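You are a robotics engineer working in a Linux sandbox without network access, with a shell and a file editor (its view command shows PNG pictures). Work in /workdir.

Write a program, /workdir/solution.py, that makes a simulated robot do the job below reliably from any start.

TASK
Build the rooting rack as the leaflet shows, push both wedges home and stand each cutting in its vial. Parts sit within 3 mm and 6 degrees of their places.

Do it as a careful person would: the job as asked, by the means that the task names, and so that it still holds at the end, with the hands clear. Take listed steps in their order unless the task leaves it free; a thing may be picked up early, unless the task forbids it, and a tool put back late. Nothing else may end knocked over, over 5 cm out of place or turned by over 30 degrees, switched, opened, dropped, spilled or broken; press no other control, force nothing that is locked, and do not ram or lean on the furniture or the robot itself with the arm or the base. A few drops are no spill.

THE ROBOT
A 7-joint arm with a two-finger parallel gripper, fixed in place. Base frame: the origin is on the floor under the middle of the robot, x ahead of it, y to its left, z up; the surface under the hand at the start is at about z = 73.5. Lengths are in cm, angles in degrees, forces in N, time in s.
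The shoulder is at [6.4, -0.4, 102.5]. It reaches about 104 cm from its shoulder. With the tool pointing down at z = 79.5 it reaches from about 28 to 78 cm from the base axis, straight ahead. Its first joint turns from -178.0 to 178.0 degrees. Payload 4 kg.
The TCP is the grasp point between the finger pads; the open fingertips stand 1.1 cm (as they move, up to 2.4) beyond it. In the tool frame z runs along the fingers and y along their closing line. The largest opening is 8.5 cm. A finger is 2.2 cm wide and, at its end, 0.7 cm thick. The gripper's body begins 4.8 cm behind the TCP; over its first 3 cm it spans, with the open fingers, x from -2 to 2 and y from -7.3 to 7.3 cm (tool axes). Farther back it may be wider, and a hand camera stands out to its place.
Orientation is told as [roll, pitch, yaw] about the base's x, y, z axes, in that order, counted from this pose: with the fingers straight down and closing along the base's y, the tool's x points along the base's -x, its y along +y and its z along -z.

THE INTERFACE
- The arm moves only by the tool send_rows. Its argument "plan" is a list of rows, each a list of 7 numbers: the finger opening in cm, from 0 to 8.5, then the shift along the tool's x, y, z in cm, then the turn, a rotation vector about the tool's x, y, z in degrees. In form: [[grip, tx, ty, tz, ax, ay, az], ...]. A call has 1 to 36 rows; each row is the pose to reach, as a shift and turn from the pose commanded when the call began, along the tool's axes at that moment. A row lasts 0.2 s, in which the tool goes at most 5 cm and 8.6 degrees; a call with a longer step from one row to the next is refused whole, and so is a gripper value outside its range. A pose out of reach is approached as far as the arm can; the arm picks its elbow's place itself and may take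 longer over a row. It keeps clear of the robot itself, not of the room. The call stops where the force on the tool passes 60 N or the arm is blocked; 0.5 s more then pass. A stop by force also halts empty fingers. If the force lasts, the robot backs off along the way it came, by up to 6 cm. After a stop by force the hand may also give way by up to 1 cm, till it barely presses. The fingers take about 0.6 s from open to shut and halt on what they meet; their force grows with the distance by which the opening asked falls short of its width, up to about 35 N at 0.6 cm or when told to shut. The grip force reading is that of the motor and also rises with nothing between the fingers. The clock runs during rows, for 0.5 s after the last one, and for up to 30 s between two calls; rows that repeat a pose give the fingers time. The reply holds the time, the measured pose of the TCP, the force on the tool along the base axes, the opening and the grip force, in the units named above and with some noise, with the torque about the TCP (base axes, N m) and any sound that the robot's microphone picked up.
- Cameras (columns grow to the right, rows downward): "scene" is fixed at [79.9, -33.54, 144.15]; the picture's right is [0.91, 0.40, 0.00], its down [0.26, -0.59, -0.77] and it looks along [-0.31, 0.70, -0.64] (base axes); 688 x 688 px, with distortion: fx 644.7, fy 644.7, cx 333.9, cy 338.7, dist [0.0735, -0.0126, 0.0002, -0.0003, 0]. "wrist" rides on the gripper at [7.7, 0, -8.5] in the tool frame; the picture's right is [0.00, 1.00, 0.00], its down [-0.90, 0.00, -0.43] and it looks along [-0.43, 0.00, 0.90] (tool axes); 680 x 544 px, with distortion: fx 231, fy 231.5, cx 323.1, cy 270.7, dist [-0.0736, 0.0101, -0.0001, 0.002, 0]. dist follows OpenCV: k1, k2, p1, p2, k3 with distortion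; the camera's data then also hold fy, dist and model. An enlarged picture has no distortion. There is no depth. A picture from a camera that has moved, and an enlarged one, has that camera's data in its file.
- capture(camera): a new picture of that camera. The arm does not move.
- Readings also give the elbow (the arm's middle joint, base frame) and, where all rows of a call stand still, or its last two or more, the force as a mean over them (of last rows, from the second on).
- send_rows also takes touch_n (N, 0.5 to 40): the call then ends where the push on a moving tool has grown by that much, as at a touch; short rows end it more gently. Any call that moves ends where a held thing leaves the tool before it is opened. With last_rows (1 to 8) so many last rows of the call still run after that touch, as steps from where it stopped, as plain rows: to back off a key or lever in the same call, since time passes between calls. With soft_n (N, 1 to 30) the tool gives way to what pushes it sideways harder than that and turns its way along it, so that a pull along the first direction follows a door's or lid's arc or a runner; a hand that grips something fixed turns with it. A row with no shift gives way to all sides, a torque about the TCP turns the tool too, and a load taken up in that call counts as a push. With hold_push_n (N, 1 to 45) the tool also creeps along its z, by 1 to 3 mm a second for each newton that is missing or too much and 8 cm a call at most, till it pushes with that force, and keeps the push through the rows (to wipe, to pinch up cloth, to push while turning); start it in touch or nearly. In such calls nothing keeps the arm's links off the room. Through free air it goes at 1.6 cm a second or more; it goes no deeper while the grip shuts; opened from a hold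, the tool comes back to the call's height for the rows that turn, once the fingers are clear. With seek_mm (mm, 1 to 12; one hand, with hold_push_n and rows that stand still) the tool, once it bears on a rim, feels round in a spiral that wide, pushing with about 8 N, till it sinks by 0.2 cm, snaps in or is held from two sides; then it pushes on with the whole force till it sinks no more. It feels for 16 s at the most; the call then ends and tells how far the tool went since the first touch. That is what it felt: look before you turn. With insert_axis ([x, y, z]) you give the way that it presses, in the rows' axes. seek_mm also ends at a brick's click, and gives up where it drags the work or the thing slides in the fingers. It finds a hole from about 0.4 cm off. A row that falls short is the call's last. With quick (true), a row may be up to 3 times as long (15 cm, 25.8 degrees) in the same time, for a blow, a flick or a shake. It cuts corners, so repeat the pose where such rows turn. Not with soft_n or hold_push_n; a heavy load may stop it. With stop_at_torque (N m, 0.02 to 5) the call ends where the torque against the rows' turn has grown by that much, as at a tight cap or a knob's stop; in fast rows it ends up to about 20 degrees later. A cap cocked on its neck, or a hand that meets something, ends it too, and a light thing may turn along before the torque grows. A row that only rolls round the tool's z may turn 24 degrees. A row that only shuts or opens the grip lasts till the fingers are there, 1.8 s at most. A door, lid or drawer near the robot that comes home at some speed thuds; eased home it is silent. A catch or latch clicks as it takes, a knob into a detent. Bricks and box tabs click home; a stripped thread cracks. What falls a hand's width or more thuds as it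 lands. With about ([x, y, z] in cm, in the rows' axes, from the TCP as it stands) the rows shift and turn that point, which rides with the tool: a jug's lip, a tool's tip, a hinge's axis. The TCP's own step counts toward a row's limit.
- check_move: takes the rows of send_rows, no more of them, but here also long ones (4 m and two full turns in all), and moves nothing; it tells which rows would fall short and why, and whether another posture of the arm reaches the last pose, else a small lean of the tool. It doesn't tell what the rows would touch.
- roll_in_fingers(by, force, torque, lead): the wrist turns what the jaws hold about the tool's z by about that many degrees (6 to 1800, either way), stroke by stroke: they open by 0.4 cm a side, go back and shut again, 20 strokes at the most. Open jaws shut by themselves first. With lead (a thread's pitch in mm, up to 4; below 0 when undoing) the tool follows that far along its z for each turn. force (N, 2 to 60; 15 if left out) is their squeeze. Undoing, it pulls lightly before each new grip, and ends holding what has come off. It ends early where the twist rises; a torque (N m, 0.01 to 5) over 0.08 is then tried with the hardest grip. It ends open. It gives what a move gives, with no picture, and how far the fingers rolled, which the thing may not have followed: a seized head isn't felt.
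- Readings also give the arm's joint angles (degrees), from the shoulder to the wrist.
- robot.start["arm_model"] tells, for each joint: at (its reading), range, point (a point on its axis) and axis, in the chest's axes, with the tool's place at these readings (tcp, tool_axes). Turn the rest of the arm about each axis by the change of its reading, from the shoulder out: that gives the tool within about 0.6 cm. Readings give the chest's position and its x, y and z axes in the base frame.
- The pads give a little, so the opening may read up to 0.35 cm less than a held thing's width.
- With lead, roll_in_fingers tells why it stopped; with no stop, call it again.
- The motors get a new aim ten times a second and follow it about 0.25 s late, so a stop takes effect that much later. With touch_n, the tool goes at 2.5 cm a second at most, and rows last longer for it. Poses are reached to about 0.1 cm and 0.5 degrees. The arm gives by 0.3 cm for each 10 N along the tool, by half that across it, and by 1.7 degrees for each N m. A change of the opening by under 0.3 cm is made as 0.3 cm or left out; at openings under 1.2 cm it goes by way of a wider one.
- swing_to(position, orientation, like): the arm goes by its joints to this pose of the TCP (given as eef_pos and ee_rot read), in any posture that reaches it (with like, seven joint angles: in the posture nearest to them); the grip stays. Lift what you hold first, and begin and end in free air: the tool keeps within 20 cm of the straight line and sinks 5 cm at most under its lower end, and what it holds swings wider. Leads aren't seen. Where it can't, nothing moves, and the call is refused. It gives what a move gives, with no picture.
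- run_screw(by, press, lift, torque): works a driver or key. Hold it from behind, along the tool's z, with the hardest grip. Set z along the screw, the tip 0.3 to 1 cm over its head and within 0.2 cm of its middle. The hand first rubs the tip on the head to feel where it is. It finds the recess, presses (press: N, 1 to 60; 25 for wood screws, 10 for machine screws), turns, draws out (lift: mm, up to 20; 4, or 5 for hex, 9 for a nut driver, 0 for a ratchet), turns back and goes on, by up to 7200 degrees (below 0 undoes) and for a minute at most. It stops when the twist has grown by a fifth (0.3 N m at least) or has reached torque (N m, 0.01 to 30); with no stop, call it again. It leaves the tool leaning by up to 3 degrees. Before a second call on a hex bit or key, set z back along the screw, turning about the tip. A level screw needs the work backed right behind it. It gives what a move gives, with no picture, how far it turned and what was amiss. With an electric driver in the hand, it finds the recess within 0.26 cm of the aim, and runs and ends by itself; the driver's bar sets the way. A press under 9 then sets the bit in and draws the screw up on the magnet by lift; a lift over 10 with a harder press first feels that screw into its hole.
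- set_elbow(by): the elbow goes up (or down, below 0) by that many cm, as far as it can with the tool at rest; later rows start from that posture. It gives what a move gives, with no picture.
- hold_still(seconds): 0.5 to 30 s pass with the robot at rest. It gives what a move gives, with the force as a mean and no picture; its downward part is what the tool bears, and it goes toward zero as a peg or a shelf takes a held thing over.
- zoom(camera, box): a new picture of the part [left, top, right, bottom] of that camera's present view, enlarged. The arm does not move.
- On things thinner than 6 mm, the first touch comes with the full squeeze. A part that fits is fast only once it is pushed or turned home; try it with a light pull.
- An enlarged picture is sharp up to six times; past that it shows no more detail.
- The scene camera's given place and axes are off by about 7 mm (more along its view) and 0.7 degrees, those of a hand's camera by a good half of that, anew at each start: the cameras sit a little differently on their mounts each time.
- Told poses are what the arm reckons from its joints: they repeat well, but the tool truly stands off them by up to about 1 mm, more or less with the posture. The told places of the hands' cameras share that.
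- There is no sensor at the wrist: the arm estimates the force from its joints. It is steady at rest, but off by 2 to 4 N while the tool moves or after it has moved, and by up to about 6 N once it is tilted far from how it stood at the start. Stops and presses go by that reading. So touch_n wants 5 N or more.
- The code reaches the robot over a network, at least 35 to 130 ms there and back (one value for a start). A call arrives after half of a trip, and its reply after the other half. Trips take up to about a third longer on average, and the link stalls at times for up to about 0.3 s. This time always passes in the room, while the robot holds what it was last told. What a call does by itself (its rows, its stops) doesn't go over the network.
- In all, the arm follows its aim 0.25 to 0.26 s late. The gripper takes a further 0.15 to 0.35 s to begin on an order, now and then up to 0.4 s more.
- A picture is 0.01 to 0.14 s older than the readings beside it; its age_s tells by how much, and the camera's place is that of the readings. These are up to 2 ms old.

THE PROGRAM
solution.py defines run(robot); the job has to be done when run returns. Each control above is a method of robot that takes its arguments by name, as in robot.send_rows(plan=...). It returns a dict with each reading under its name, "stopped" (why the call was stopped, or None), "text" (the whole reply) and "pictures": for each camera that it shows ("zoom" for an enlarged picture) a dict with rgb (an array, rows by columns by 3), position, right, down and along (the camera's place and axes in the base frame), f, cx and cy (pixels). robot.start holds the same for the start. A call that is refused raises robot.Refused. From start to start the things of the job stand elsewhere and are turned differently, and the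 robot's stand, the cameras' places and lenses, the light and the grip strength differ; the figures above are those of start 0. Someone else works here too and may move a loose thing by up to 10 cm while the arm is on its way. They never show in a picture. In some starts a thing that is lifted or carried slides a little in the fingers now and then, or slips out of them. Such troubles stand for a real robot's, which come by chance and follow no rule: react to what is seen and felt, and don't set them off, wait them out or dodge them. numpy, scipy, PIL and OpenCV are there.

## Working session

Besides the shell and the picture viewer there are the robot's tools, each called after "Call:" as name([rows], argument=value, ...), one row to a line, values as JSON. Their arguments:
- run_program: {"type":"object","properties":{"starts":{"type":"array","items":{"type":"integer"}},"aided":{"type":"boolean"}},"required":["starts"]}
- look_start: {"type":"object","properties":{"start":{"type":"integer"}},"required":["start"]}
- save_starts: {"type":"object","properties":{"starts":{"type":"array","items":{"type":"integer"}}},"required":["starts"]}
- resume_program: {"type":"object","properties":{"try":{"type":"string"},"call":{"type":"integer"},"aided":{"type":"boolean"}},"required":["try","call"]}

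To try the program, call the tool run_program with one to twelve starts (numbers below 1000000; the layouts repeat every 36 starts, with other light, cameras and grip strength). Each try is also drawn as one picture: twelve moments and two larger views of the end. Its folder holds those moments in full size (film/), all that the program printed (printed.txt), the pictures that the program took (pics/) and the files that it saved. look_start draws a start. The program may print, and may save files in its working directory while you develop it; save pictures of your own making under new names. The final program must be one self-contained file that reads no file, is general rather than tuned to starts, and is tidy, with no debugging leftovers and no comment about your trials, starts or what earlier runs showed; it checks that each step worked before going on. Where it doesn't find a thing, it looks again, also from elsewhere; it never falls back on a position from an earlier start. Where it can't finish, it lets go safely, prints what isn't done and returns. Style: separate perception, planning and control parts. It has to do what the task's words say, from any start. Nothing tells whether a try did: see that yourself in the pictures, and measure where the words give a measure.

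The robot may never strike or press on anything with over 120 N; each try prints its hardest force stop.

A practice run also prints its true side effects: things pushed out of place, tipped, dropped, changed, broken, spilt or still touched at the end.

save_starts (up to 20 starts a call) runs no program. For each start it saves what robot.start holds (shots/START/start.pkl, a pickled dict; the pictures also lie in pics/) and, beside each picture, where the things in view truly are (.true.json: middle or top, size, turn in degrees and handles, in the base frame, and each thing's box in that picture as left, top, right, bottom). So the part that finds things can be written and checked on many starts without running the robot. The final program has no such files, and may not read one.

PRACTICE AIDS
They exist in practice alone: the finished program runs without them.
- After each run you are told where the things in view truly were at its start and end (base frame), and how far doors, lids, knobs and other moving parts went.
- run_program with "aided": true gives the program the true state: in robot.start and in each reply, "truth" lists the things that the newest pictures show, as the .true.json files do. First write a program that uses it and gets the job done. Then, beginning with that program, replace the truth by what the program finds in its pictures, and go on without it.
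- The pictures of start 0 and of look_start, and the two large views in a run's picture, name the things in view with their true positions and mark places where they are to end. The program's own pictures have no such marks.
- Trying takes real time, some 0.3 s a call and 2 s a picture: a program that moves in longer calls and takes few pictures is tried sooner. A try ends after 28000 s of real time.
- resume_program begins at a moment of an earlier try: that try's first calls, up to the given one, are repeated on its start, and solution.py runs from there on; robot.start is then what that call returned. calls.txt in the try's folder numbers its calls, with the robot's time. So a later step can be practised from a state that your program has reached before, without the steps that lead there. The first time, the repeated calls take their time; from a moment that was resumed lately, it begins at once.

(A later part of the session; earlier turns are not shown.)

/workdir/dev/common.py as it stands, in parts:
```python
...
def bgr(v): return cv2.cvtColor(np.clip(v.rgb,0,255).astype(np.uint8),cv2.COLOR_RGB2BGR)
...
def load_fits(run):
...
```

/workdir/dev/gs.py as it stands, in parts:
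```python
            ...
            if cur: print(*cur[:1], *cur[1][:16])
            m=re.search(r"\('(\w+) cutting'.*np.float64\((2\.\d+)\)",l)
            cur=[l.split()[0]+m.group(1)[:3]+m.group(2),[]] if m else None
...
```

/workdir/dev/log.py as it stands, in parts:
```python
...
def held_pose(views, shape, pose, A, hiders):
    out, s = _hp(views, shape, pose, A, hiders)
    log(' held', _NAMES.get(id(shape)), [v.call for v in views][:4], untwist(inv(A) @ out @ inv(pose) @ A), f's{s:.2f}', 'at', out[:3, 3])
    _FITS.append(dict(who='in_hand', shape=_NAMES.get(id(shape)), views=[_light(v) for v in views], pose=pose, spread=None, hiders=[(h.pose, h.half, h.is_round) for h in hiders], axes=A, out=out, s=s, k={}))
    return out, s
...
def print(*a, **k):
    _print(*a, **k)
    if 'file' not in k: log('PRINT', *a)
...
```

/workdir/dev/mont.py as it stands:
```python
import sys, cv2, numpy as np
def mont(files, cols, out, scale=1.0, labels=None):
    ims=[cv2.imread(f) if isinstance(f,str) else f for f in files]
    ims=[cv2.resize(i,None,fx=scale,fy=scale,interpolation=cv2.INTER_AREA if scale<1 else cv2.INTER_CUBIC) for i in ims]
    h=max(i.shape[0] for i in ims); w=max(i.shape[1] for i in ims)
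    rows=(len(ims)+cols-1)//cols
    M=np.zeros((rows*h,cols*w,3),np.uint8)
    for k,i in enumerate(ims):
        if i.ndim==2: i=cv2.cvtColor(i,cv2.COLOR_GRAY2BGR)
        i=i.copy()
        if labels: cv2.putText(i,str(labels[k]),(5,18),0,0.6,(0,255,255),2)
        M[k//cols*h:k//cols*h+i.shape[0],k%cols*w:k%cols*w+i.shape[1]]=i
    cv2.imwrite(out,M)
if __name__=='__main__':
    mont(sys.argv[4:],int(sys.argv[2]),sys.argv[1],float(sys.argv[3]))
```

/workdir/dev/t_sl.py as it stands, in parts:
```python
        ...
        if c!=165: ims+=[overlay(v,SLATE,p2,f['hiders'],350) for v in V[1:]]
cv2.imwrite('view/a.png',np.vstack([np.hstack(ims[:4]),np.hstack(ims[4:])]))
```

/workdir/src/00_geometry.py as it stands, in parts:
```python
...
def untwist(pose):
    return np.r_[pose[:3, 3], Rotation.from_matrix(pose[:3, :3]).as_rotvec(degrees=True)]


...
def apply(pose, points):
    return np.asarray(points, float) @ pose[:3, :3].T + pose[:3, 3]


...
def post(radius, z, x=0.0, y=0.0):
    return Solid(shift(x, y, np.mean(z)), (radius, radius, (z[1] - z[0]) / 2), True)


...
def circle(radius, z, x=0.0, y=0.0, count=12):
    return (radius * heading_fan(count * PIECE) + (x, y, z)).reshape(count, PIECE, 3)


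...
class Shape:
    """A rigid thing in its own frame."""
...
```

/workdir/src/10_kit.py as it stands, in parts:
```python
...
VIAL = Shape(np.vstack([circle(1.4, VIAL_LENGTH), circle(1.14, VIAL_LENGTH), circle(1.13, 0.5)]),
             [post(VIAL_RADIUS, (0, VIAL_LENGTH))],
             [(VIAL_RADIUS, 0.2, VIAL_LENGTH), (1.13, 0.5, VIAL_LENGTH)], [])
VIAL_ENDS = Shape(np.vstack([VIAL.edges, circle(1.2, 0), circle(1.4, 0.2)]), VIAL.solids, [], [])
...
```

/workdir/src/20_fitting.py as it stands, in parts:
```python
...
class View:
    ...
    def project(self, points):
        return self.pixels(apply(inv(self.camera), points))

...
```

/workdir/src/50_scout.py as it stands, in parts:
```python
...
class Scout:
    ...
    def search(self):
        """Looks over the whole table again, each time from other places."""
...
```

```bash
cd /workdir; cat runs/047_*/log.txt runs/050_*/log.txt | grep PLAN | grep True | sed 's/np.float64//g; s/array//g' | python3 -c "
import sys,re,collections
D=collections.defaultdict(list)
for l in sys.stdin:
    k=re.search(r\"\('([\w ]+)'\",l).group(1).split()[-1]; D[k].append(float(re.findall(r'\(([\d.]+)\)\)',l)[-1]))
for k,v in D.items(): print(k,len(v),[x for x in sorted(v)[::max(1,len(v)//16)]],sorted(v)[-6:])
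"; cat runs/047_*/log.txt runs/050_*/log.txt | python3 -c "
import sys,re
import numpy as np
out=[]
for l in sys.stdin:
    m=re.search(r'(send_|swing) n\d+.* t\d+ \[([^\]]*)\].* g ([\d.]+) ([\d.]+)',l)
    if m:
        p=np.array(m.group(2).split(),float)
        if float(m.group(4))>0.35 and (p[2]>36 or p[1]>16 or p[1]<-26): out.append((l.split()[0],m.group(1),p.round().tolist(),m.group(3)))
print(len(out)); print(*out[:30],sep='\n')"; cat runs/047_*/log.txt runs/050_*/log.txt | grep -c REFUSED
```

```text
cheek 38 [0.0, 0.0, 0.0, 0.0, 0.0, 0.0, 0.1, 0.1, 0.1, 0.1, 0.1, 0.1, 0.1, 0.1, 0.1, 0.1, 0.2, 0.2, 5.4] [0.2, 0.2, 0.2, 0.2, 5.4, 7.3]
slate 19 [0.2, 0.2, 0.2, 0.2, 0.2, 0.2, 0.2, 0.2, 0.3, 0.3, 0.4, 0.5, 0.5, 0.8, 0.8, 1.6, 1.8, 2.2, 3.4] [0.8, 0.8, 1.6, 1.8, 2.2, 3.4]
rail 18 [0.2, 0.2, 0.2, 0.2, 0.3, 0.3, 0.3, 0.3, 0.3, 0.4, 0.4, 0.4, 0.4, 0.5, 1.1, 1.1, 1.2, 2.9] [0.4, 0.5, 1.1, 1.1, 1.2, 2.9]
wedge 37 [0.0, 0.1, 0.2, 0.3, 0.5, 0.5, 0.6, 0.7, 0.7, 0.8, 0.8, 0.9, 1.4, 1.8, 2.5, 3.2, 3.7, 3.7, 4.1] [3.4, 3.7, 3.7, 3.7, 4.1, 4.1]
vial 80 [0.1, 0.1, 0.1, 0.1, 0.1, 0.2, 0.2, 0.2, 0.2, 0.2, 0.2, 0.2, 0.3, 0.3, 0.4, 3.1] [3.0, 3.1, 3.2, 3.2, 3.3, 4.1]
cutting 72 [0.5, 4.5, 4.5, 4.6, 4.6, 4.6, 4.7, 4.7, 4.7, 4.7, 4.8, 4.9, 4.9, 5.5, 6.0, 8.1, 8.5, 10.9] [9.0, 9.9, 10.9, 11.2, 11.6, 13.6]
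23
('#432', 'send_', [-40.0, 19.0, 2.0], '2.76')
('#433', 'send_', [-40.0, 19.0, 3.0], '2.76')
('#434', 'send_', [-40.0, 18.0, 15.0], '2.76')
('#435', 'swing', [-13.0, 22.0, 42.0], '2.76')
('#458', 'swing', [5.0, -3.0, 41.0], '2.76')
('#536', 'swing', [13.0, 14.0, 51.0], '2.68')
('#419', 'send_', [-31.0, 20.0, 2.0], '2.79')
('#420', 'send_', [-31.0, 20.0, 4.0], '2.79')
('#421', 'send_', [-31.0, 20.0, 16.0], '2.79')
('#830', 'swing', [-8.0, 12.0, 41.0], '2.8')
('#307', 'swing', [-16.0, 7.0, 37.0], '2.72')
('#341', 'swing', [-15.0, 5.0, 37.0], '2.72')
('#605', 'swing', [3.0, 20.0, 29.0], '2.72')
('#630', 'swing', [-0.0, 2.0, 36.0], '2.68')
('#363', 'swing', [6.0, 5.0, 36.0], '2.81')
('#620', 'swing', [59.0, -10.0, 53.0], '2.69')
('#572', 'swing', [-6.0, -30.0, 23.0], '2.77')
('#472', 'swing', [23.0, 4.0, 38.0], '2.72')
('#486', 'send_', [16.0, 36.0, 56.0], '2.74')
('#629', 'swing', [56.0, -3.0, 36.0], '2.81')
('#436', 'send_', [-28.0, 20.0, 2.0], '2.68')
('#437', 'send_', [-28.0, 20.0, 4.0], '2.68')
('#438', 'send_', [-28.0, 20.0, 16.0], '2.68')
30
```

```bash
cd /workdir; cat > dev/hj.py <<'EOF'
import re,sys,glob,numpy as np
name=sys.argv[1]; tot=0
for r in sorted(sum((glob.glob(f'runs/{p}_*') for p in sys.argv[2:]),[])):
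    seq=[]; out=[]
    def flush():
        global seq,tot
        tot+=bool(seq)
        if any(max(abs(d[0]),abs(d[2]))>0.17 or abs(d[4])>1.2 for _,d,_ in seq[:4]): print(r[5:],' | '.join(f"{c} {d[0]:.2f} {d[2]:.2f} {d[4]:.1f} s{s}" for c,d,s in seq[:4]))
        seq=[]
    for l in open(r+'/log.txt'):
        if ' PLAN ' in l: flush()
        m=re.search(rf'(#\d+) +held {name} \[[^\]]*\] \[([^\]]*)\] s([\d.na]+)',l)
        if m: seq.append((m.group(1),np.array(m.group(2).split(),float),m.group(3)[2:]))
    flush()
print(tot)
EOF
python3 dev/hj.py VIAL 047 050; sed -n '/^def visible_pieces/,$p' src/20_fitting.py
```

```text
047_start0 #301 0.01 0.00 0.2 s41 | #306 -0.40 0.26 0.1 s44 | #313 0.18 0.01 -2.8 s52
047_start0 #440 -0.17 0.22 1.8 s44
047_start2 #369 -0.09 0.26 -0.1 s40 | #374 0.16 -0.25 -0.5 s42 | #381 -0.05 0.00 0.1 s46
047_start20 #279 -0.01 0.01 0.0 s41 | #284 -0.01 -0.00 -0.2 s42 | #291 -0.12 -0.01 -2.5 s51
047_start20 #346 -0.04 0.02 -2.6 s47 | #351 -0.00 0.00 -0.1 s48 | #358 -0.03 0.00 -0.0 s51
047_start3 #402 0.11 0.33 0.3 s46 | #407 -0.03 -0.01 -0.1 s41 | #414 -0.02 -0.01 -0.1 s54
047_start4 #325 -0.24 0.34 1.1 s49 | #330 0.19 -0.29 -0.9 s48 | #337 0.01 -0.04 -0.1 s46
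050_start11 #452 0.04 0.02 0.3 s46 | #457 0.01 0.02 0.1 s49 | #464 -0.28 0.40 0.3 s61
050_start12 #310 -0.35 0.02 -1.2 s43 | #315 0.03 0.00 0.2 s43 | #322 -0.08 -0.04 -0.1 s43 | #327 -0.02 -0.01 0.0 s43
050_start13 #400 0.02 0.01 0.3 s45 | #405 -0.00 0.02 -0.1 s42 | #412 -0.13 0.24 1.5 s60
050_start13 #458 -0.01 1.78 0.6 s52 | #464 0.02 0.02 0.1 s53 | #469 0.01 0.01 -0.0 s50 | #476 -0.00 0.01 -0.2 s57
050_start13 #498 -0.24 0.30 0.5 s45 | #503 0.20 -0.23 -0.7 s49 | #511 0.00 -0.01 -0.2 s52
050_start15 #363 0.26 -0.03 -1.9 s48 | #368 -0.05 -0.01 -0.2 s46 | #375 -0.16 0.18 4.5 s49 | #380 -0.02 0.01 0.1 s34
050_start15 #1011 -0.02 0.37 -0.2 s50 | #1016 0.00 0.00 0.1 s53 | #1023 0.00 -0.00 -0.2 s48 | #1028 -0.02 -0.02 -0.1 s53
050_start18 #329 -0.21 0.35 0.6 s48 | #334 0.03 -0.02 0.0 s43 | #341 0.19 -0.36 0.5 s57
050_start18 #421 0.05 0.06 -0.0 s49 | #426 -0.01 0.03 0.1 s45 | #434 -0.10 0.19 2.0 s60
050_start18 #456 -0.05 -0.01 0.3 s48 | #461 -0.26 0.38 1.1 s49 | #468 0.13 -0.34 -1.7 s52 | #473 0.02 0.02 -0.1 s46
050_start6 #396 -0.41 0.39 2.3 s45 | #402 0.02 -0.01 -0.2 s41 | #407 0.10 0.07 0.4 s42 | #414 0.21 -0.22 -0.1 s62
050_start9 #332 0.06 -0.01 0.1 s49 | #337 -0.02 -0.00 -0.1 s52 | #345 -0.41 0.86 -0.3 s55
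050_start9 #401 -0.30 0.64 1.0 s50 | #407 0.06 0.01 0.0 s53 | #412 0.14 -0.31 -0.4 s55 | #419 0.02 0.02 -0.0 s52
77
def visible_pieces(view, shape, pose, hiders=()):
    """The pieces of a shape's edges that a view shows in full."""
    pieces = shape.pieces(apply(inv(pose), view.eye))
    probes = apply(pose, pieces[:, ::3])
    seen = view.shows(probes, [*hiders, *moved(shape.opaque, pose)]).all(1)
    ends = view.project(probes)
    return pieces[seen & (norm(ends[:, 0] - ends[:, -1], axis=1) > 1.5)]


REACH = 40      # samples to either side of a model edge
CONTRAST = 7.0  # grey levels of an edge that is just plain to see


def scan_edges(view, curves, x, spread):
    """Looks for the picture's edges across each model piece.

    Gives how each piece moves with the parameters and, for each place across it, where the nearest
    edge is and how plain; all in samples, whose size in pixels comes last.
    """
    uv = view.pixels(curves(x))
    normal = unit(np.gradient(uv, axis=1)[..., ::-1] * (1, -1))
    rate = np.stack([((view.pixels(curves(x + step)) - uv) * normal).sum(-1).mean(1) / 1e-3
                     for step in 1e-3 * np.eye(len(x))], 1)
    size = np.maximum(0.6, 2.5 * norm(rate * spread, axis=1) / REACH)
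    across = size[:, None, None] * np.arange(-REACH, REACH + 1)
    profile = sample(view.rgb, uv[:, :, None] + normal[:, :, None] * across[..., None]).mean(1)
    slope = 3.0 * norm(ndimage.gaussian_filter1d(profile, 1.5, axis=1, order=1), axis=2)
    before, after = np.roll(slope, 1, 1), np.roll(slope, -1, 1)
    peak = ((slope > before) & (slope >= after) & (slope > 0.5 * CONTRAST)
            & (slope > 0.3 * ndimage.maximum_filter1d(slope, 11, axis=1)))
    peak[:, [0, -1]], slope[:, [0, -1]] = True, 0
    place = np.arange(-REACH, REACH + 1) + np.clip(
        0.5 * (before - after) / (before - 2 * slope + after - 1e-9), -0.5, 0.5)
    nearest = tuple(ndimage.distance_transform_edt(~peak, (1e3, 1), False, True))
    plain = slope ** 2 / (slope ** 2 + CONTRAST ** 2)
    return rate / size[:, None], place[nearest], plain[nearest], size


def align(sightings, spread, guesses=120, rounds=3, trust=3.0):
    """Finds the parameters that lay model edges on the pictures' edges.

    A sighting is a view and a function from the parameters to edge pieces in that camera's axes.
    The parameters are expected within about their spread of zero; the more trust in that, the less
    they follow weak evidence. Gives them, and the share of the pieces that an edge supports.
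    """
    spread, random = np.asarray(spread, float), np.random.default_rng(0)
    x, support = np.zeros(len(spread)), 0.0
    for narrow in 0.3 ** np.arange(rounds):
        scans = [scan_edges(view, curves, x, spread * narrow)
                 for view, curves in sightings]
        rate, place, plain, _ = (np.concatenate(column) for column in zip(*scans))
        rows, prior = np.arange(len(rate)), np.diag(trust / spread ** 2)
        moments = (rate[:, :, None] * rate[:, None, :]).reshape(len(rate), -1)
        steps = random.normal(size=(guesses if narrow == 1 else 12, len(x))) * spread * narrow
        steps[0] = 0
        for width in (7, 5, 4, 3, 2, 1.6, 1.6, 1.6):
            offset = steps @ rate.T
            at = np.clip(np.rint(offset).astype(int) + REACH, 0, 2 * REACH)
            miss = place[rows, at] - offset
            weight = plain[rows, at] * np.exp(-0.5 * (miss / width) ** 2)
            stiffness = (weight @ moments).reshape(-1, len(x), len(x)) + prior
            pull = (weight * miss) @ rate - (x + steps) @ prior
            steps += np.linalg.solve(stiffness, pull[..., None])[..., 0]
        best = np.argmax(weight.sum(1) - 0.5 * (((x + steps) / spread) ** 2).sum(1))
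        x, support = x + steps[best], weight[best].mean()
    return x, support


def fit_pose(views, shape, pose, spread, hiders=(), axes=None, **search):
    """Refines a shape's pose; gives it with its support, which is NaN if too little is in view.

    The spread is the expected error along and about the axes of the pose `axes`, which by default
    is the shape's own. A zero holds that freedom still.
    """
    axes, spread = pose if axes is None else axes, np.asarray(spread, float)
    free = np.eye(6)[spread > 0]

    def posed(x):
        return axes @ twist(x @ free) @ inv(axes) @ pose

    def sighting(view, pieces):
        return view, lambda x: apply(inv(view.camera) @ posed(x), pieces)

    shown = [(view, visible_pieces(view, shape, pose, hiders)) for view in views]
    sightings = [sighting(view, pieces) for view, pieces in shown if len(pieces)]
    if sum(len(pieces) for _, pieces in shown) < 8:
        return pose, np.nan
    x, support = align(sightings, spread[spread > 0], **search)
    return posed(x), support


def best_fit(fits):
    """The first of several (pose, support), unless a later one is clearly better."""
    return max(enumerate(fits), key=lambda fit: np.nan_to_num(fit[1][1]) - 0.06 * bool(fit[0]))[1]
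```

```bash
cd /workdir; cat > dev/t_y.py <<'EOF'
from common import *
ims=[]
for run,c in (('050_start18',326),('050_start13',495),('047_start4',322)):
    F=load_fits(run); f=next(f for f in F if f['who']=='in_hand' and abs(f['calls'][0]-c)<=1); V=f['get']()
    top=Shape(circle(1.4,11),[post(1.5,(10,11.3))]); bot=Shape(circle(1.4,0),[post(1.5,(-0.2,1.2))])
    for v,part in ((V[1],top),(V[1],bot),(V[2],top),(V[2],bot)):
        S=replace(VIAL_ENDS,solids=part.solids,rounds=[]) if 0 else None
        uv=v.project(apply(f['pose'],part.skin)); lo,hi=uv.min(0),uv.max(0); cc=(lo+hi)/2; h=(hi-lo).max()/2*1.1; size=390; k=size/(2*h)
        M=np.array([[k,0,size/2-k*cc[0]],[0,k,size/2-k*cc[1]]])
        im=cv2.warpAffine(bgr(v),M,(size,size),flags=cv2.INTER_CUBIC); im=np.clip((im-np.float32(im.mean()))*1.8+120,0,255).astype(np.uint8)
        for col,E in (((0,0,255),VIAL.edges),((255,255,0),VIAL_ENDS.edges[len(VIAL.edges):])):
            for q in (v.project(apply(f['pose'],E[:,3]))@M[:,:2].T+M[:,2]): cv2.circle(im,(int(round(q[0])),int(round(q[1]))),1,col,-1)
        ims.append(im)
cv2.imwrite('view/a.png',np.vstack([np.hstack(ims[i:i+4]) for i in range(0,12,4)]))
EOF
dev/py dev/t_y.py; sed -n '/^class Shape/,/^def [a-z]/p' src/00_geometry.py; grep -n -A8 "^def circle" src/00_geometry.py
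```

```text
class Shape:
    """A rigid thing in its own frame."""
    edges: np.ndarray                            # pieces of its sharp edges
    solids: list                                 # the room that it takes up
    rods: list = field(default_factory=list)     # (radius, from z, to z) of its round sides
    opaque: list = None                          # the solids that hide things; all, if not given

    def __post_init__(self):
        self.opaque = self.solids if self.opaque is None else self.opaque
        self.skin = np.vstack([solid.skin(0.7) for solid in self.solids])

    def pieces(self, eye):
        """The edges and, as seen from the eye, the contours of the round sides."""
        pieces, away = [self.edges], norm(eye[:2])
        for radius, low, high in self.rods:
            if away > 1.2 * radius:
                for side in span(np.degrees(np.arccos(radius / away))):
                    foot = radius * heading(bearing(eye) + side)
                    pieces.append(line(foot + low * Z, foot + high * Z, 0.7))
        return np.vstack(pieces)


179:def circle(radius, z, x=0.0, y=0.0, count=12):
180-    return (radius * heading_fan(count * PIECE) + (x, y, z)).reshape(count, PIECE, 3)
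181-
182-
183-def outline(corners, length=1.2):
184-    return np.vstack([line(a, b, length) for a, b in zip(corners, np.roll(corners, -1, 0))])
185-
186-
187-def rectangle(x, y, z, length=1.2):
```

View /workdir/view/a.png

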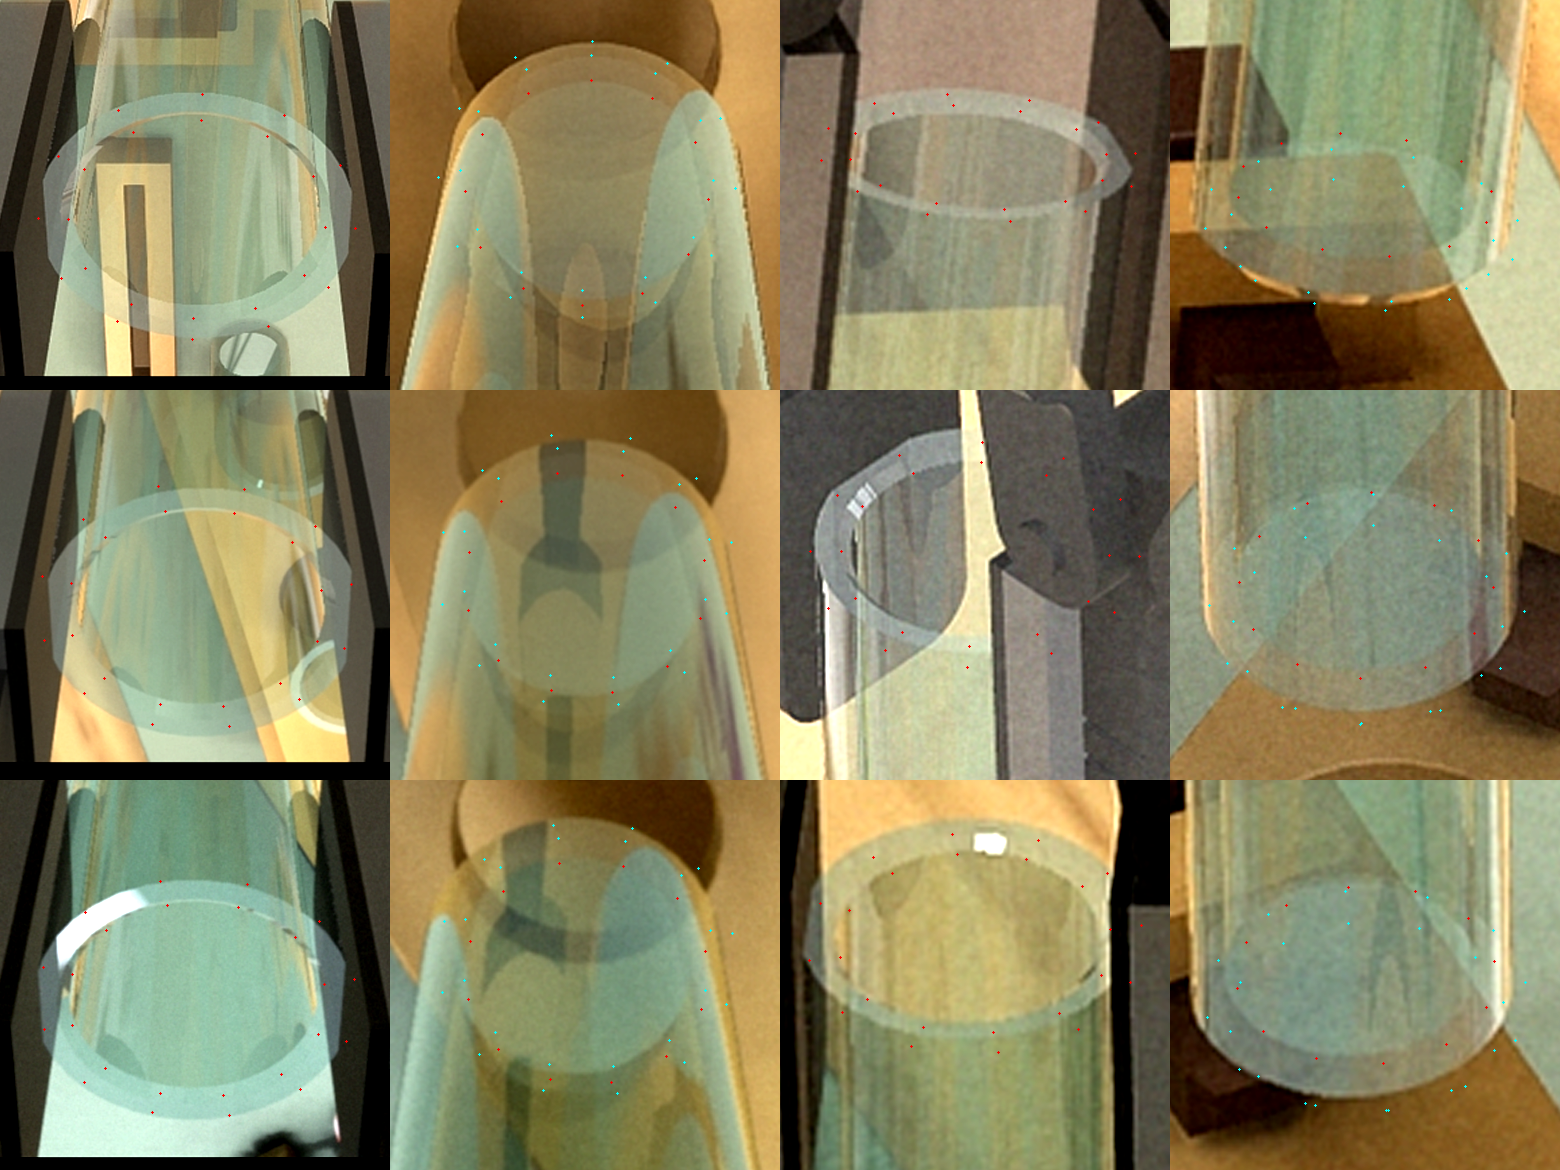

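```bash
cd /workdir; for k in CHEEK SLATE RAIL WEDGE; do echo $k; python3 dev/hj.py $k 047 050 | cut -c1-140; done; python3 dev/hj.py CUTTING 047 050 | wc -l; cat src/22_board.py | sed -n '/^def calibrate/,$p'
```

```text
CHEEK
047_start9 #76 0.01 0.62 -0.2 s64 | #81 0.07 0.00 -0.0 s70 | #86 0.02 0.01 0.1 s69 | #92 -0.02 0.02 0.1 s67
050_start11 #159 0.22 0.18 -1.5 s68 | #164 -0.05 0.04 -0.1 s66 | #170 0.03 0.00 0.1 s66
35
SLATE
050_start6 #112 0.16 -0.07 3.1 s76 | #117 -0.00 0.01 0.0 s58 | #124 0.00 0.00 0.0 s59
050_start9 #111 0.03 -0.01 -0.0 s58 | #116 0.06 0.34 0.1 s68 | #122 0.01 -0.00 0.0 s67
17
RAIL
050_start13 #197 0.04 -0.01 0.1 s72 | #204 -0.03 -0.03 -0.1 s55 | #213 -0.01 -0.04 4.2 s62 | #220 -0.04 -0.03 4.3 s61
050_start6 #149 -0.19 0.65 0.7 s76 | #155 -0.04 0.05 0.0 s75 | #162 0.03 0.04 0.0 s65 | #170 0.04 -0.04 -0.1 s60
17
WEDGE
047_start0 #257 0.04 0.05 0.2 s68 | #262 0.01 0.02 0.1 s42 | #268 0.13 -0.16 -2.1 s52
047_start20 #235 0.05 0.21 -2.0 s65 | #240 0.02 0.00 -0.0 s54 | #246 0.02 0.01 -0.0 s43
047_start3 #189 -0.68 0.79 -2.0 s54 | #195 0.01 0.01 0.1 s52 | #200 0.26 0.48 -7.0 s53 | #206 0.18 -1.15 8.3 s66
047_start4 #281 0.01 0.02 -0.0 s49 | #286 -0.21 0.30 -0.9 s55 | #292 0.04 0.04 0.1 s37
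047_start9 #393 -0.16 -0.92 5.2 s50 | #399 0.02 -0.01 0.0 s48 | #404 0.01 -0.00 -0.0 s46 | #410 -0.47 -0.25 -6.3 s59
047_start9 #587 0.18 -0.23 -13.8 s47 | #593 -0.02 -0.02 -0.0 s45 | #600 -0.28 0.19 -20.4 s52 | #606 -0.01 -0.02 -0.1 s44
050_start14 #264 -0.01 -0.01 0.1 s54 | #269 0.05 0.04 0.1 s50 | #275 -0.74 0.98 5.4 s51
050_start15 #267 -0.04 -0.03 -0.1 s54 | #272 0.07 0.05 0.2 s54 | #278 0.80 0.00 -32.4 s51
050_start18 #205 0.01 0.01 -0.1 s49 | #210 0.03 0.01 -0.0 s55 | #216 -0.52 0.83 3.2 s59
44
20
def calibrate(views):
    """Fits the board's pose and the camera's mount at once, to wrist views from all round.

    Gives the correction to either, and the support.
    """
    def corrections(x):
        return twist(np.r_[x[:3], 0, 0, x[3]]), twist(x[4:])

    def sighting(view, pieces):
        def curves(x):
            board, mount = corrections(x)
            return apply(inv(view.camera @ mount) @ board, pieces)
        return view, curves

    shown = [(view, visible_pieces(view, LANDMARKS, np.eye(4))) for view in views]
    x, support = align([sighting(view, pieces) for view, pieces in shown if len(pieces)],
                       [0.4] * 10, guesses=30, rounds=4)
    return *corrections(x), support


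def scene_mount(views):
    """The correction to the scene camera's pose."""
    seen, _ = fit_pose(views, LANDMARKS, np.eye(4), (0.9, 0.9, 0.9, 0.6, 0.6, 0.6), rounds=4)
    return inv(seen @ views[0].camera) @ views[0].camera
```

```bash
cd /workdir; cat dev/py; cat > dev/t_vh.py <<'EOF'
from common import *
from multiprocessing import Pool
B=Shape(np.vstack([VIAL.edges,circle(1.4,0.2)]),VIAL.solids,VIAL.rods,[])
C=Shape(np.vstack([VIAL.edges,circle(1.4,0.2),circle(1.2,0)]),VIAL.solids,VIAL.rods,[])
def cases(run):
    F=load_fits(run); out=[]; n=9
    for f in F:
        if f['who']=='confirm': n=0
        if f['who']=='in_hand' and f['name']=='VIAL':
            n+=1
            if n==1: rel=inv(f['axes'])@f['pose']
            if n<=2: out.append((f,f['axes']@rel,n))
    return out
def dev(out,exp,A): return untwist(inv(A)@out@inv(exp)@A)
def work(run):
    res=[]
    for f,exp,n in cases(run)[:8]:
        V=f['get'](); r=[]
        for S,W in ((B,V),(VIAL,V[:2]),(B,V[:2]),(C,V[:2])):
            o,s=held_pose(W,S,exp,f['axes'],f['hiders']); r.append([*dev(o,exp,f['axes'])[[0,2,4]],s])
        res.append((run,f['calls'][0],n,np.array(r)))
    return res
if __name__=='__main__':
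    runs=['047_start0','047_start2','047_start20','047_start3','047_start4','050_start12','050_start13','050_start15','050_start18','050_start6']
    R=sum(Pool(2).map(work,runs,1),[]); pickle.dump(R,open('/tmp/vh.pkl','wb'))
    for n in (1,2):
        D=np.array([r[3] for r in R if r[2]==n])
        for k in range(D.shape[1]): print(n,k,len(D),'jumps',((np.abs(D[:,k,:2]).max(1)>0.17)|(np.abs(D[:,k,2])>1.2)).sum(),'med',np.median(D[:,k],0),'p80',np.percentile(np.abs(D[:,k,:3]),80,0))
EOF
time dev/py dev/t_vh.py
```

```text
#!/bin/bash
cd /workdir; PYTHONPATH=/workdir/dev:$PYTHONPATH exec python3 "$@"
Still running in the background as job /tmp/bash_jobs.1000/7a9137a889d9 (pid 10357).
```

```bash
cd /workdir; cat /tmp/bash_jobs.1000/7a9137a889d9/stdout; cat /tmp/bash_jobs.1000/7a9137a889d9/rc; ps aux | grep t_vh | head; wc -l src/*.py; cat dev/t_vh.py
```

```text
#!/bin/bash
cd /workdir; PYTHONPATH=/workdir/dev:$PYTHONPATH exec python3 "$@"
agent    10391  0.0  0.0   4320  2640 ?        S    11:43   0:00 grep t_vh
   227 src/00_geometry.py
   109 src/10_kit.py
   199 src/12_kinds.py
   170 src/20_fitting.py
    70 src/22_board.py
   185 src/24_finding.py
    44 src/26_leaflet.py
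    83 src/30_kinematics.py
    93 src/32_paths.py
   282 src/34_transfers.py
   154 src/40_control.py
   189 src/50_scout.py
   326 src/60_job.py
  2131 total
from common import *
from multiprocessing import Pool
B=Shape(np.vstack([VIAL.edges,circle(1.4,0.2)]),VIAL.solids,VIAL.rods,[])
C=Shape(np.vstack([VIAL.edges,circle(1.4,0.2),circle(1.2,0)]),VIAL.solids,VIAL.rods,[])
def cases(run):
    F=load_fits(run); out=[]; n=9
    for f in F:
        if f['who']=='confirm': n=0
        if f['who']=='in_hand' and f['name']=='VIAL':
            n+=1
            if n==1: rel=inv(f['axes'])@f['pose']
            if n<=2: out.append((f,f['axes']@rel,n))
    return out
def dev(out,exp,A): return untwist(inv(A)@out@inv(exp)@A)
def work(run):
    res=[]
    for f,exp,n in cases(run)[:8]:
        V=f['get'](); r=[]
        for S,W in ((B,V),(VIAL,V[:2]),(B,V[:2]),(C,V[:2])):
            o,s=held_pose(W,S,exp,f['axes'],f['hiders']); r.append([*dev(o,exp,f['axes'])[[0,2,4]],s])
        res.append((run,f['calls'][0],n,np.array(r)))
    return res
if __name__=='__main__':
    runs=['047_start0','047_start2','047_start20','047_start3','047_start4','050_start12','050_start13','050_start15','050_start18','050_start6']
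    R=sum(Pool(2).map(work,runs,1),[]); pickle.dump(R,open('/tmp/vh.pkl','wb'))
    for n in (1,2):
        D=np.array([r[3] for r in R if r[2]==n])
        for k in range(D.shape[1]): print(n,k,len(D),'jumps',((np.abs(D[:,k,:2]).max(1)>0.17)|(np.abs(D[:,k,2])>1.2)).sum(),'med',np.median(D[:,k],0),'p80',np.percentile(np.abs(D[:,k,:3]),80,0))cat: /tmp/bash_jobs.1000/7a9137a889d9/rc: No such file or directory
```

```bash
cd /workdir; cat src/60_job.py
```

```text
# ==================================================================================================
# Control: picking, placing and fitting
# ==================================================================================================

TOUCH = 8.0     # N; a push that counts as a touch
SQUEEZE = 1.0   # by so much the opening asked falls short of the width of a hard part

# Where to aim after each miss: along the hand camera's line of sight, which it judges worst,
# and across it.
FEELERS = 0.12 * np.array([(0, 0), (0, 0), (1, 0), (-1, 0), (0, 1), (0, -1)])


def rocked(stroke):
    """Shifts along a stroke that go up and down through the play of a wedge in its slot.

    A wedge that rubs all the way drags the loose rack along.
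    """
    rows = np.arange(29)
    heights = 0.1 * np.cos(np.pi * rows / 3) * np.minimum(1, (28 - rows) / 5)
    return np.outer(np.minimum(1, rows / 21), stroke) + np.outer(heights, Z)


def feed_path(entry):
    """The offsets from its goal that a part passes on its way into a seat."""
    length, out = norm(entry), unit(entry)
    to_go = [length + 0.3]
    if not out[2]:
        return to_go[0] * out + 0.05 * Z + rocked(-to_go[0] * out)
    while to_go[-1] > -0.08:
        is_free = 1.6 < to_go[-1] < length - 0.5
        to_go.append(max(-0.08, to_go[-1] - (0.4 if is_free else 0.12)))
    return np.outer(to_go, out)


class Hand:
    """Carries out transfers, checking each step by sight and touch."""

    def __init__(self, arm, bench, scout, planner):
        self.arm, self.bench, self.scout, self.planner = arm, bench, scout, planner
        self.move = None            # the transfer whose part is in the fingers
        self.target = np.eye(4)     # the tool pose that the hand is making for

    @property
    def load(self):
        return [self.move.part] if self.move else []

    def points(self):
        """The hand and what it holds, in the tool frame."""
        held = [apply(inv(self.move.grasp), part.kind.shape.skin) for part in self.load]
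        return np.vstack([hand_skin(round(self.arm.width, 1)), *held])

    def over(self, tool, posture):
        """The same pose, raised till hand and load are clear of everything loose, and its posture."""
        tool = shift(max(0, ABOVE_VIALS - apply(tool, self.points())[:, 2].min()) * Z) @ tool
        postures, reached = self.arm.kinematics.follow(tool[None], posture[None])
        return tool if reached[0] else self.arm.kinematics.forward(postures)[0][0], postures[0]

    def rise(self):
        self.arm.glide(self.over(self.arm.aim, self.arm.joints)[0], 3.0)

    def go_over(self, tool, posture, offset=0 * Z):
        self.target = tool
        posture = self.over(shift(offset) @ tool, posture)[1]
        self.arm.travel(posture, self.points(), self.bench.obstacles(*self.load))

    def lower(self, tool):
        """Goes straight to a pose near things; nothing should be met on the way."""
        if self.arm.glide(tool, touch_n=TOUCH) or gap(self.arm.tool, tool)[0] > 0.5:
            raise Hindered("the hand was held up")

    def reach(self, part, grasp, width, posture):
        """Brings the hand to a pose given in a part's frame, looking at the part on the way."""
        def tool():
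            if self.planner.room((part.pose @ grasp)[None], hand_sweep(width), [part])[0] < 0.06:
                raise Setback(f"no room for the fingers at the {part.kind.name}")
            return part.pose @ grasp

        self.arm.grip(width and width + PLAY)
        self.go_over(part.pose @ grasp, posture, 3.5 * Z)
        self.scout.check_around(self.scout.confirm(part), part)
        if self.arm.tool[2, 3] > tool()[2, 3] + 5:
            self.lower(shift(2.5 * Z) @ tool())
            self.scout.confirm(part)
        self.lower(tool())

    def nudge(self, push):
        arm, part = self.arm, push.part
        self.reach(part, push.tool, 0, push.posture)
        arm.glide(shift(push.stroke) @ arm.aim, 0.3, touch_n=6)
        arm.glide(shift(-0.3 * unit(push.stroke)) @ arm.aim)
        part.pose = push.goal
        part.lose()
        self.rise()

    def pick(self, move):
        arm, part = self.arm, move.part
        self.reach(part, move.grasp, move.width, move.pick)
        if part.kind.is_soft:
            arm.grip_gently(move.width)
        else:
            arm.grip(max(0, move.width - SQUEEZE))
        if not (arm.feels_something and -0.3 < move.width - arm.width < 0.5 + 0.4 * part.kind.is_soft):
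            arm.grip(move.width + PLAY)
            part.lose()
            raise Hindered(f"the {part.kind.name} was not gripped")
        self.move, arm.hold = move, "light" if part.kind.is_soft else "firm"
        part.lose()
        arm.glide(shift(1.5 * Z) @ arm.aim, 0.5)
        self.rise()

    def let_go(self):
        arm, move, self.move = self.arm, self.move, None
        arm.grip(move.width + PLAY)
        arm.glide(arm.aim @ shift(0, 0, -3), 1.0)

    def replan(self):
        """Finds a way on with the grasp that the hand has, or else a way of putting the load down."""
        self.move = self.planner.onward(self.move) or self.planner.retreat(self.move)

    def give_back(self, reason):
        self.move = self.planner.retreat(self.move)
        raise Setback(f"the {self.move.part.kind.name} {reason}")

    def adopt(self, grasp):
        """Takes over the grasp as it was measured, and plans anew if the load has slid."""
        move = self.move
        if grasp is None:
            self.scout.elusive.add(move.part)
            if move.seat:
                self.give_back("cannot be made out in the fingers")
            return
        (distance, angle), move.grasp = gap(move.grasp, grasp), grasp
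        if distance > 0.5 or angle > 4:
            self.replan()
            raise Setback(f"the {move.part.kind.name} has slid in the fingers")

    def seen_grasp(self):
        region = [apply(self.arm.tool @ inv(self.move.grasp), self.move.part.kind.shape.skin)]
        views = self.scout.sight(region) + self.scout.sight(region, "scene")[1:]
        return self.scout.in_hand(views, self.move)

    def has_load(self):
        """Whether the load is still in the fingers; a light hold is not always felt."""
        return self.arm.feels_something or self.arm.hold == "light" and self.seen_grasp() is not None

    def set_down(self):
        arm, move = self.arm, self.move
        self.go_over(move.goal @ move.grasp, move.place)
        self.adopt(self.seen_grasp())
        self.lower(shift(2.0 * Z) @ move.goal @ move.grasp)
        arm.glide(move.goal @ move.grasp, 0.2, touch_n=6)
        self.let_go()
        move.part.pose = move.goal
        self.rise()

    def gauge(self, place):
        """Looks at the load at its seat; gives the grasp, the way to go and the line of sight."""
        arm, move = self.arm, self.move
        views = self.scout.at_rack(move.seat, move.part, arm.tool @ inv(move.grasp))
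        grasp = self.scout.in_hand(views, move)
        pose = inv(self.bench.base) @ arm.tool @ inv(move.grasp if grasp is None else grasp)
        return grasp, (pose - place)[:3, 3] @ unit(move.seat.entry), views[0].eye - arm.tool[:3, 3]

    def feed(self, tools, pushes):
        """Follows tool poses till a touch; pushes on down from one that may only be a rub."""
        for _ in range(pushes):
            if not self.arm.trace(tools, touch_n=6):
                return
            below = [tool for tool in tools if tool[2, 3] < self.arm.tool[2, 3] - 0.05]
            if not 2 < len(below) < len(tools) - 1:
                return
            tools = below

    def slide_in(self, place):
        """Feeds the load into its seat, by sight and till a touch."""
        arm, move, entry = self.arm, self.move, self.move.seat.entry
        length, out = norm(entry), unit(entry)

        def tool_at(offset):
            return self.bench.base @ shift(offset) @ place @ move.grasp

        self.lower(tool_at(entry + 0.8 * out + 0.25 * Z))
        grasp, _, sight = self.gauge(place)
        across = unit(np.cross(out, sight))
        for feeler in FEELERS:
            self.adopt(grasp)
            path = feed_path(entry) + feeler @ [np.cross(out, across), across]
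            arm.glide(tool_at(path[0]), 0.5)
            self.feed([*map(tool_at, path[1:])], 4 if out[2] else 1)
            _, to_go, _ = self.gauge(place)
            if to_go < (0.3 if out[2] else 0.8):
                return
            back = self.bench.base[:3, :3] @ out * max(1.5, length + 0.8 - to_go)
            arm.trace([shift(offset) @ arm.aim for offset in rocked(back)])
            grasp, _, _ = self.gauge(place)
        self.give_back("would not go in")

    def fit(self):
        """Takes the load to its seat and lets go of it there."""
        move, seat, part = self.move, self.move.seat, self.move.part
        place = inv(self.bench.base) @ move.goal
        part.hints = part.hints[0], move.goal
        self.go_over(move.goal @ move.grasp, move.place, seat.entry + Z)
        self.adopt(self.seen_grasp())
        self.slide_in(place)
        self.let_go()
        self.scout.check_seated(seat, part, place)
        self.rise()

    def press_home(self, seat, part):
        """Squeezes a started wedge and its cheek together, which leaves the rack where it is."""
        arm, bench, plan = self.arm, self.bench, self.planner.pressing(seat, part)
        if plan is None:
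            raise Setback("no room for the fingers at the wedge")
        way = (part.pose - bench.base @ seat.pose)[:3, 3] * (1, 1, 0)
        arm.grip(LOCKED + norm(way) + PLAY)
        self.go_over(*plan)
        self.lower(shift(way / 2) @ plan[0])
        arm.glide(plan[0], 0.2)
        arm.grip(LOCKED - SQUEEZE)
        is_home = -0.4 < arm.width - LOCKED < 0.1
        arm.grip(LOCKED + PLAY)
        self.rise()
        self.scout.check_seated(seat, part, seat.pose)
        if not is_home:
            raise Setback("the wedge did not go home")

    def recover(self, setback=None):
        """Gets the hand back into free air after a setback, and steers clear of the same again."""
        with suppress(Setback):
            if self.move and not self.has_load():
                self.let_go()
            self.rise()
        if isinstance(setback, Hindered):
            self.planner.shunned.append(self.target)
            if self.move:
                self.replan()

    def withdraw(self):
        """Puts down whatever is in the fingers, and takes the hand well up."""
        for _ in range(4):
            with suppress(Setback):
                self.recover()
                if self.move:
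                    self.move = self.planner.retreat(self.move)
                    self.set_down()
                self.go_over(self.arm.aim, self.arm.joints, 8 * Z)
                return


# ==================================================================================================
# The job
# ==================================================================================================

ATTEMPTS = 16   # transfers and setbacks that one seat may take


class Job:
    def __init__(self, robot):
        self.arm, self.bench, self.seats = Arm(robot), Bench(), []
        self.scout = Scout(self.arm, self.bench)
        self.planner = Planner(self.arm, self.bench)
        self.hand = Hand(self.arm, self.bench, self.scout, self.planner)
        self.unfound = []   # what the last search did not turn up

    def begin(self, seat):
        """Takes up the part that has to move next, or pushes it free."""
        bench = self.bench
        if bench.lost() != self.unfound or not bench.known(seat.kind):
            self.scout.search()
            self.unfound = bench.lost()
        for part in bench.known(seat.kind):
            if seat.takes(bench.base, part.pose):
                if seat.kind is WEDGES:
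                    self.hand.press_home(seat, part)
                return bench.accept(seat, part)
        move = self.planner.next_move(seat)
        if move is None:
            for part in bench.known(seat.kind):
                part.lose()
            raise Setback(f"no {seat.kind.name} is to be had")
        return self.hand.nudge(move) if isinstance(move, Nudge) else self.hand.pick(move)

    def step(self, seat):
        if not self.hand.move:
            self.begin(seat)
        if self.hand.move:
            self.hand.fit() if self.hand.move.seat else self.hand.set_down()

    def fill(self, seat):
        for _ in range(ATTEMPTS):
            try:
                self.step(seat)
            except Setback as setback:
                print(f"{seat.name}: {setback}")
                self.hand.recover(setback)
            if seat.part:
                return
        raise GiveUp(f"the {seat.name} could not be fitted")

    def build(self):
        self.unfound = self.bench.lost()
        first_wedge, last_wedge = (seat for seat in self.seats if seat.kind is WEDGES)
        for seat in self.seats:
            self.fill(seat)
            if seat is last_wedge:  # the frame rocks till then, which eases the first one
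                first_wedge.part.fitted, first_wedge.part = False, None
                self.fill(first_wedge)

    def run(self):
        try:
            self.seats = rack_seats(self.scout.survey())
            self.build()
        except (GiveUp, Setback, self.arm.robot.Refused) as reason:
            print(f"Giving up: {reason}.")
        finally:
            if self.seats:
                self.hand.withdraw()
        undone = [seat.name for seat in self.seats if not seat.part] if self.seats else ["everything"]
        print("Not done:", ", ".join(undone) or "nothing")


def run(robot):
    Job(robot).run()
```

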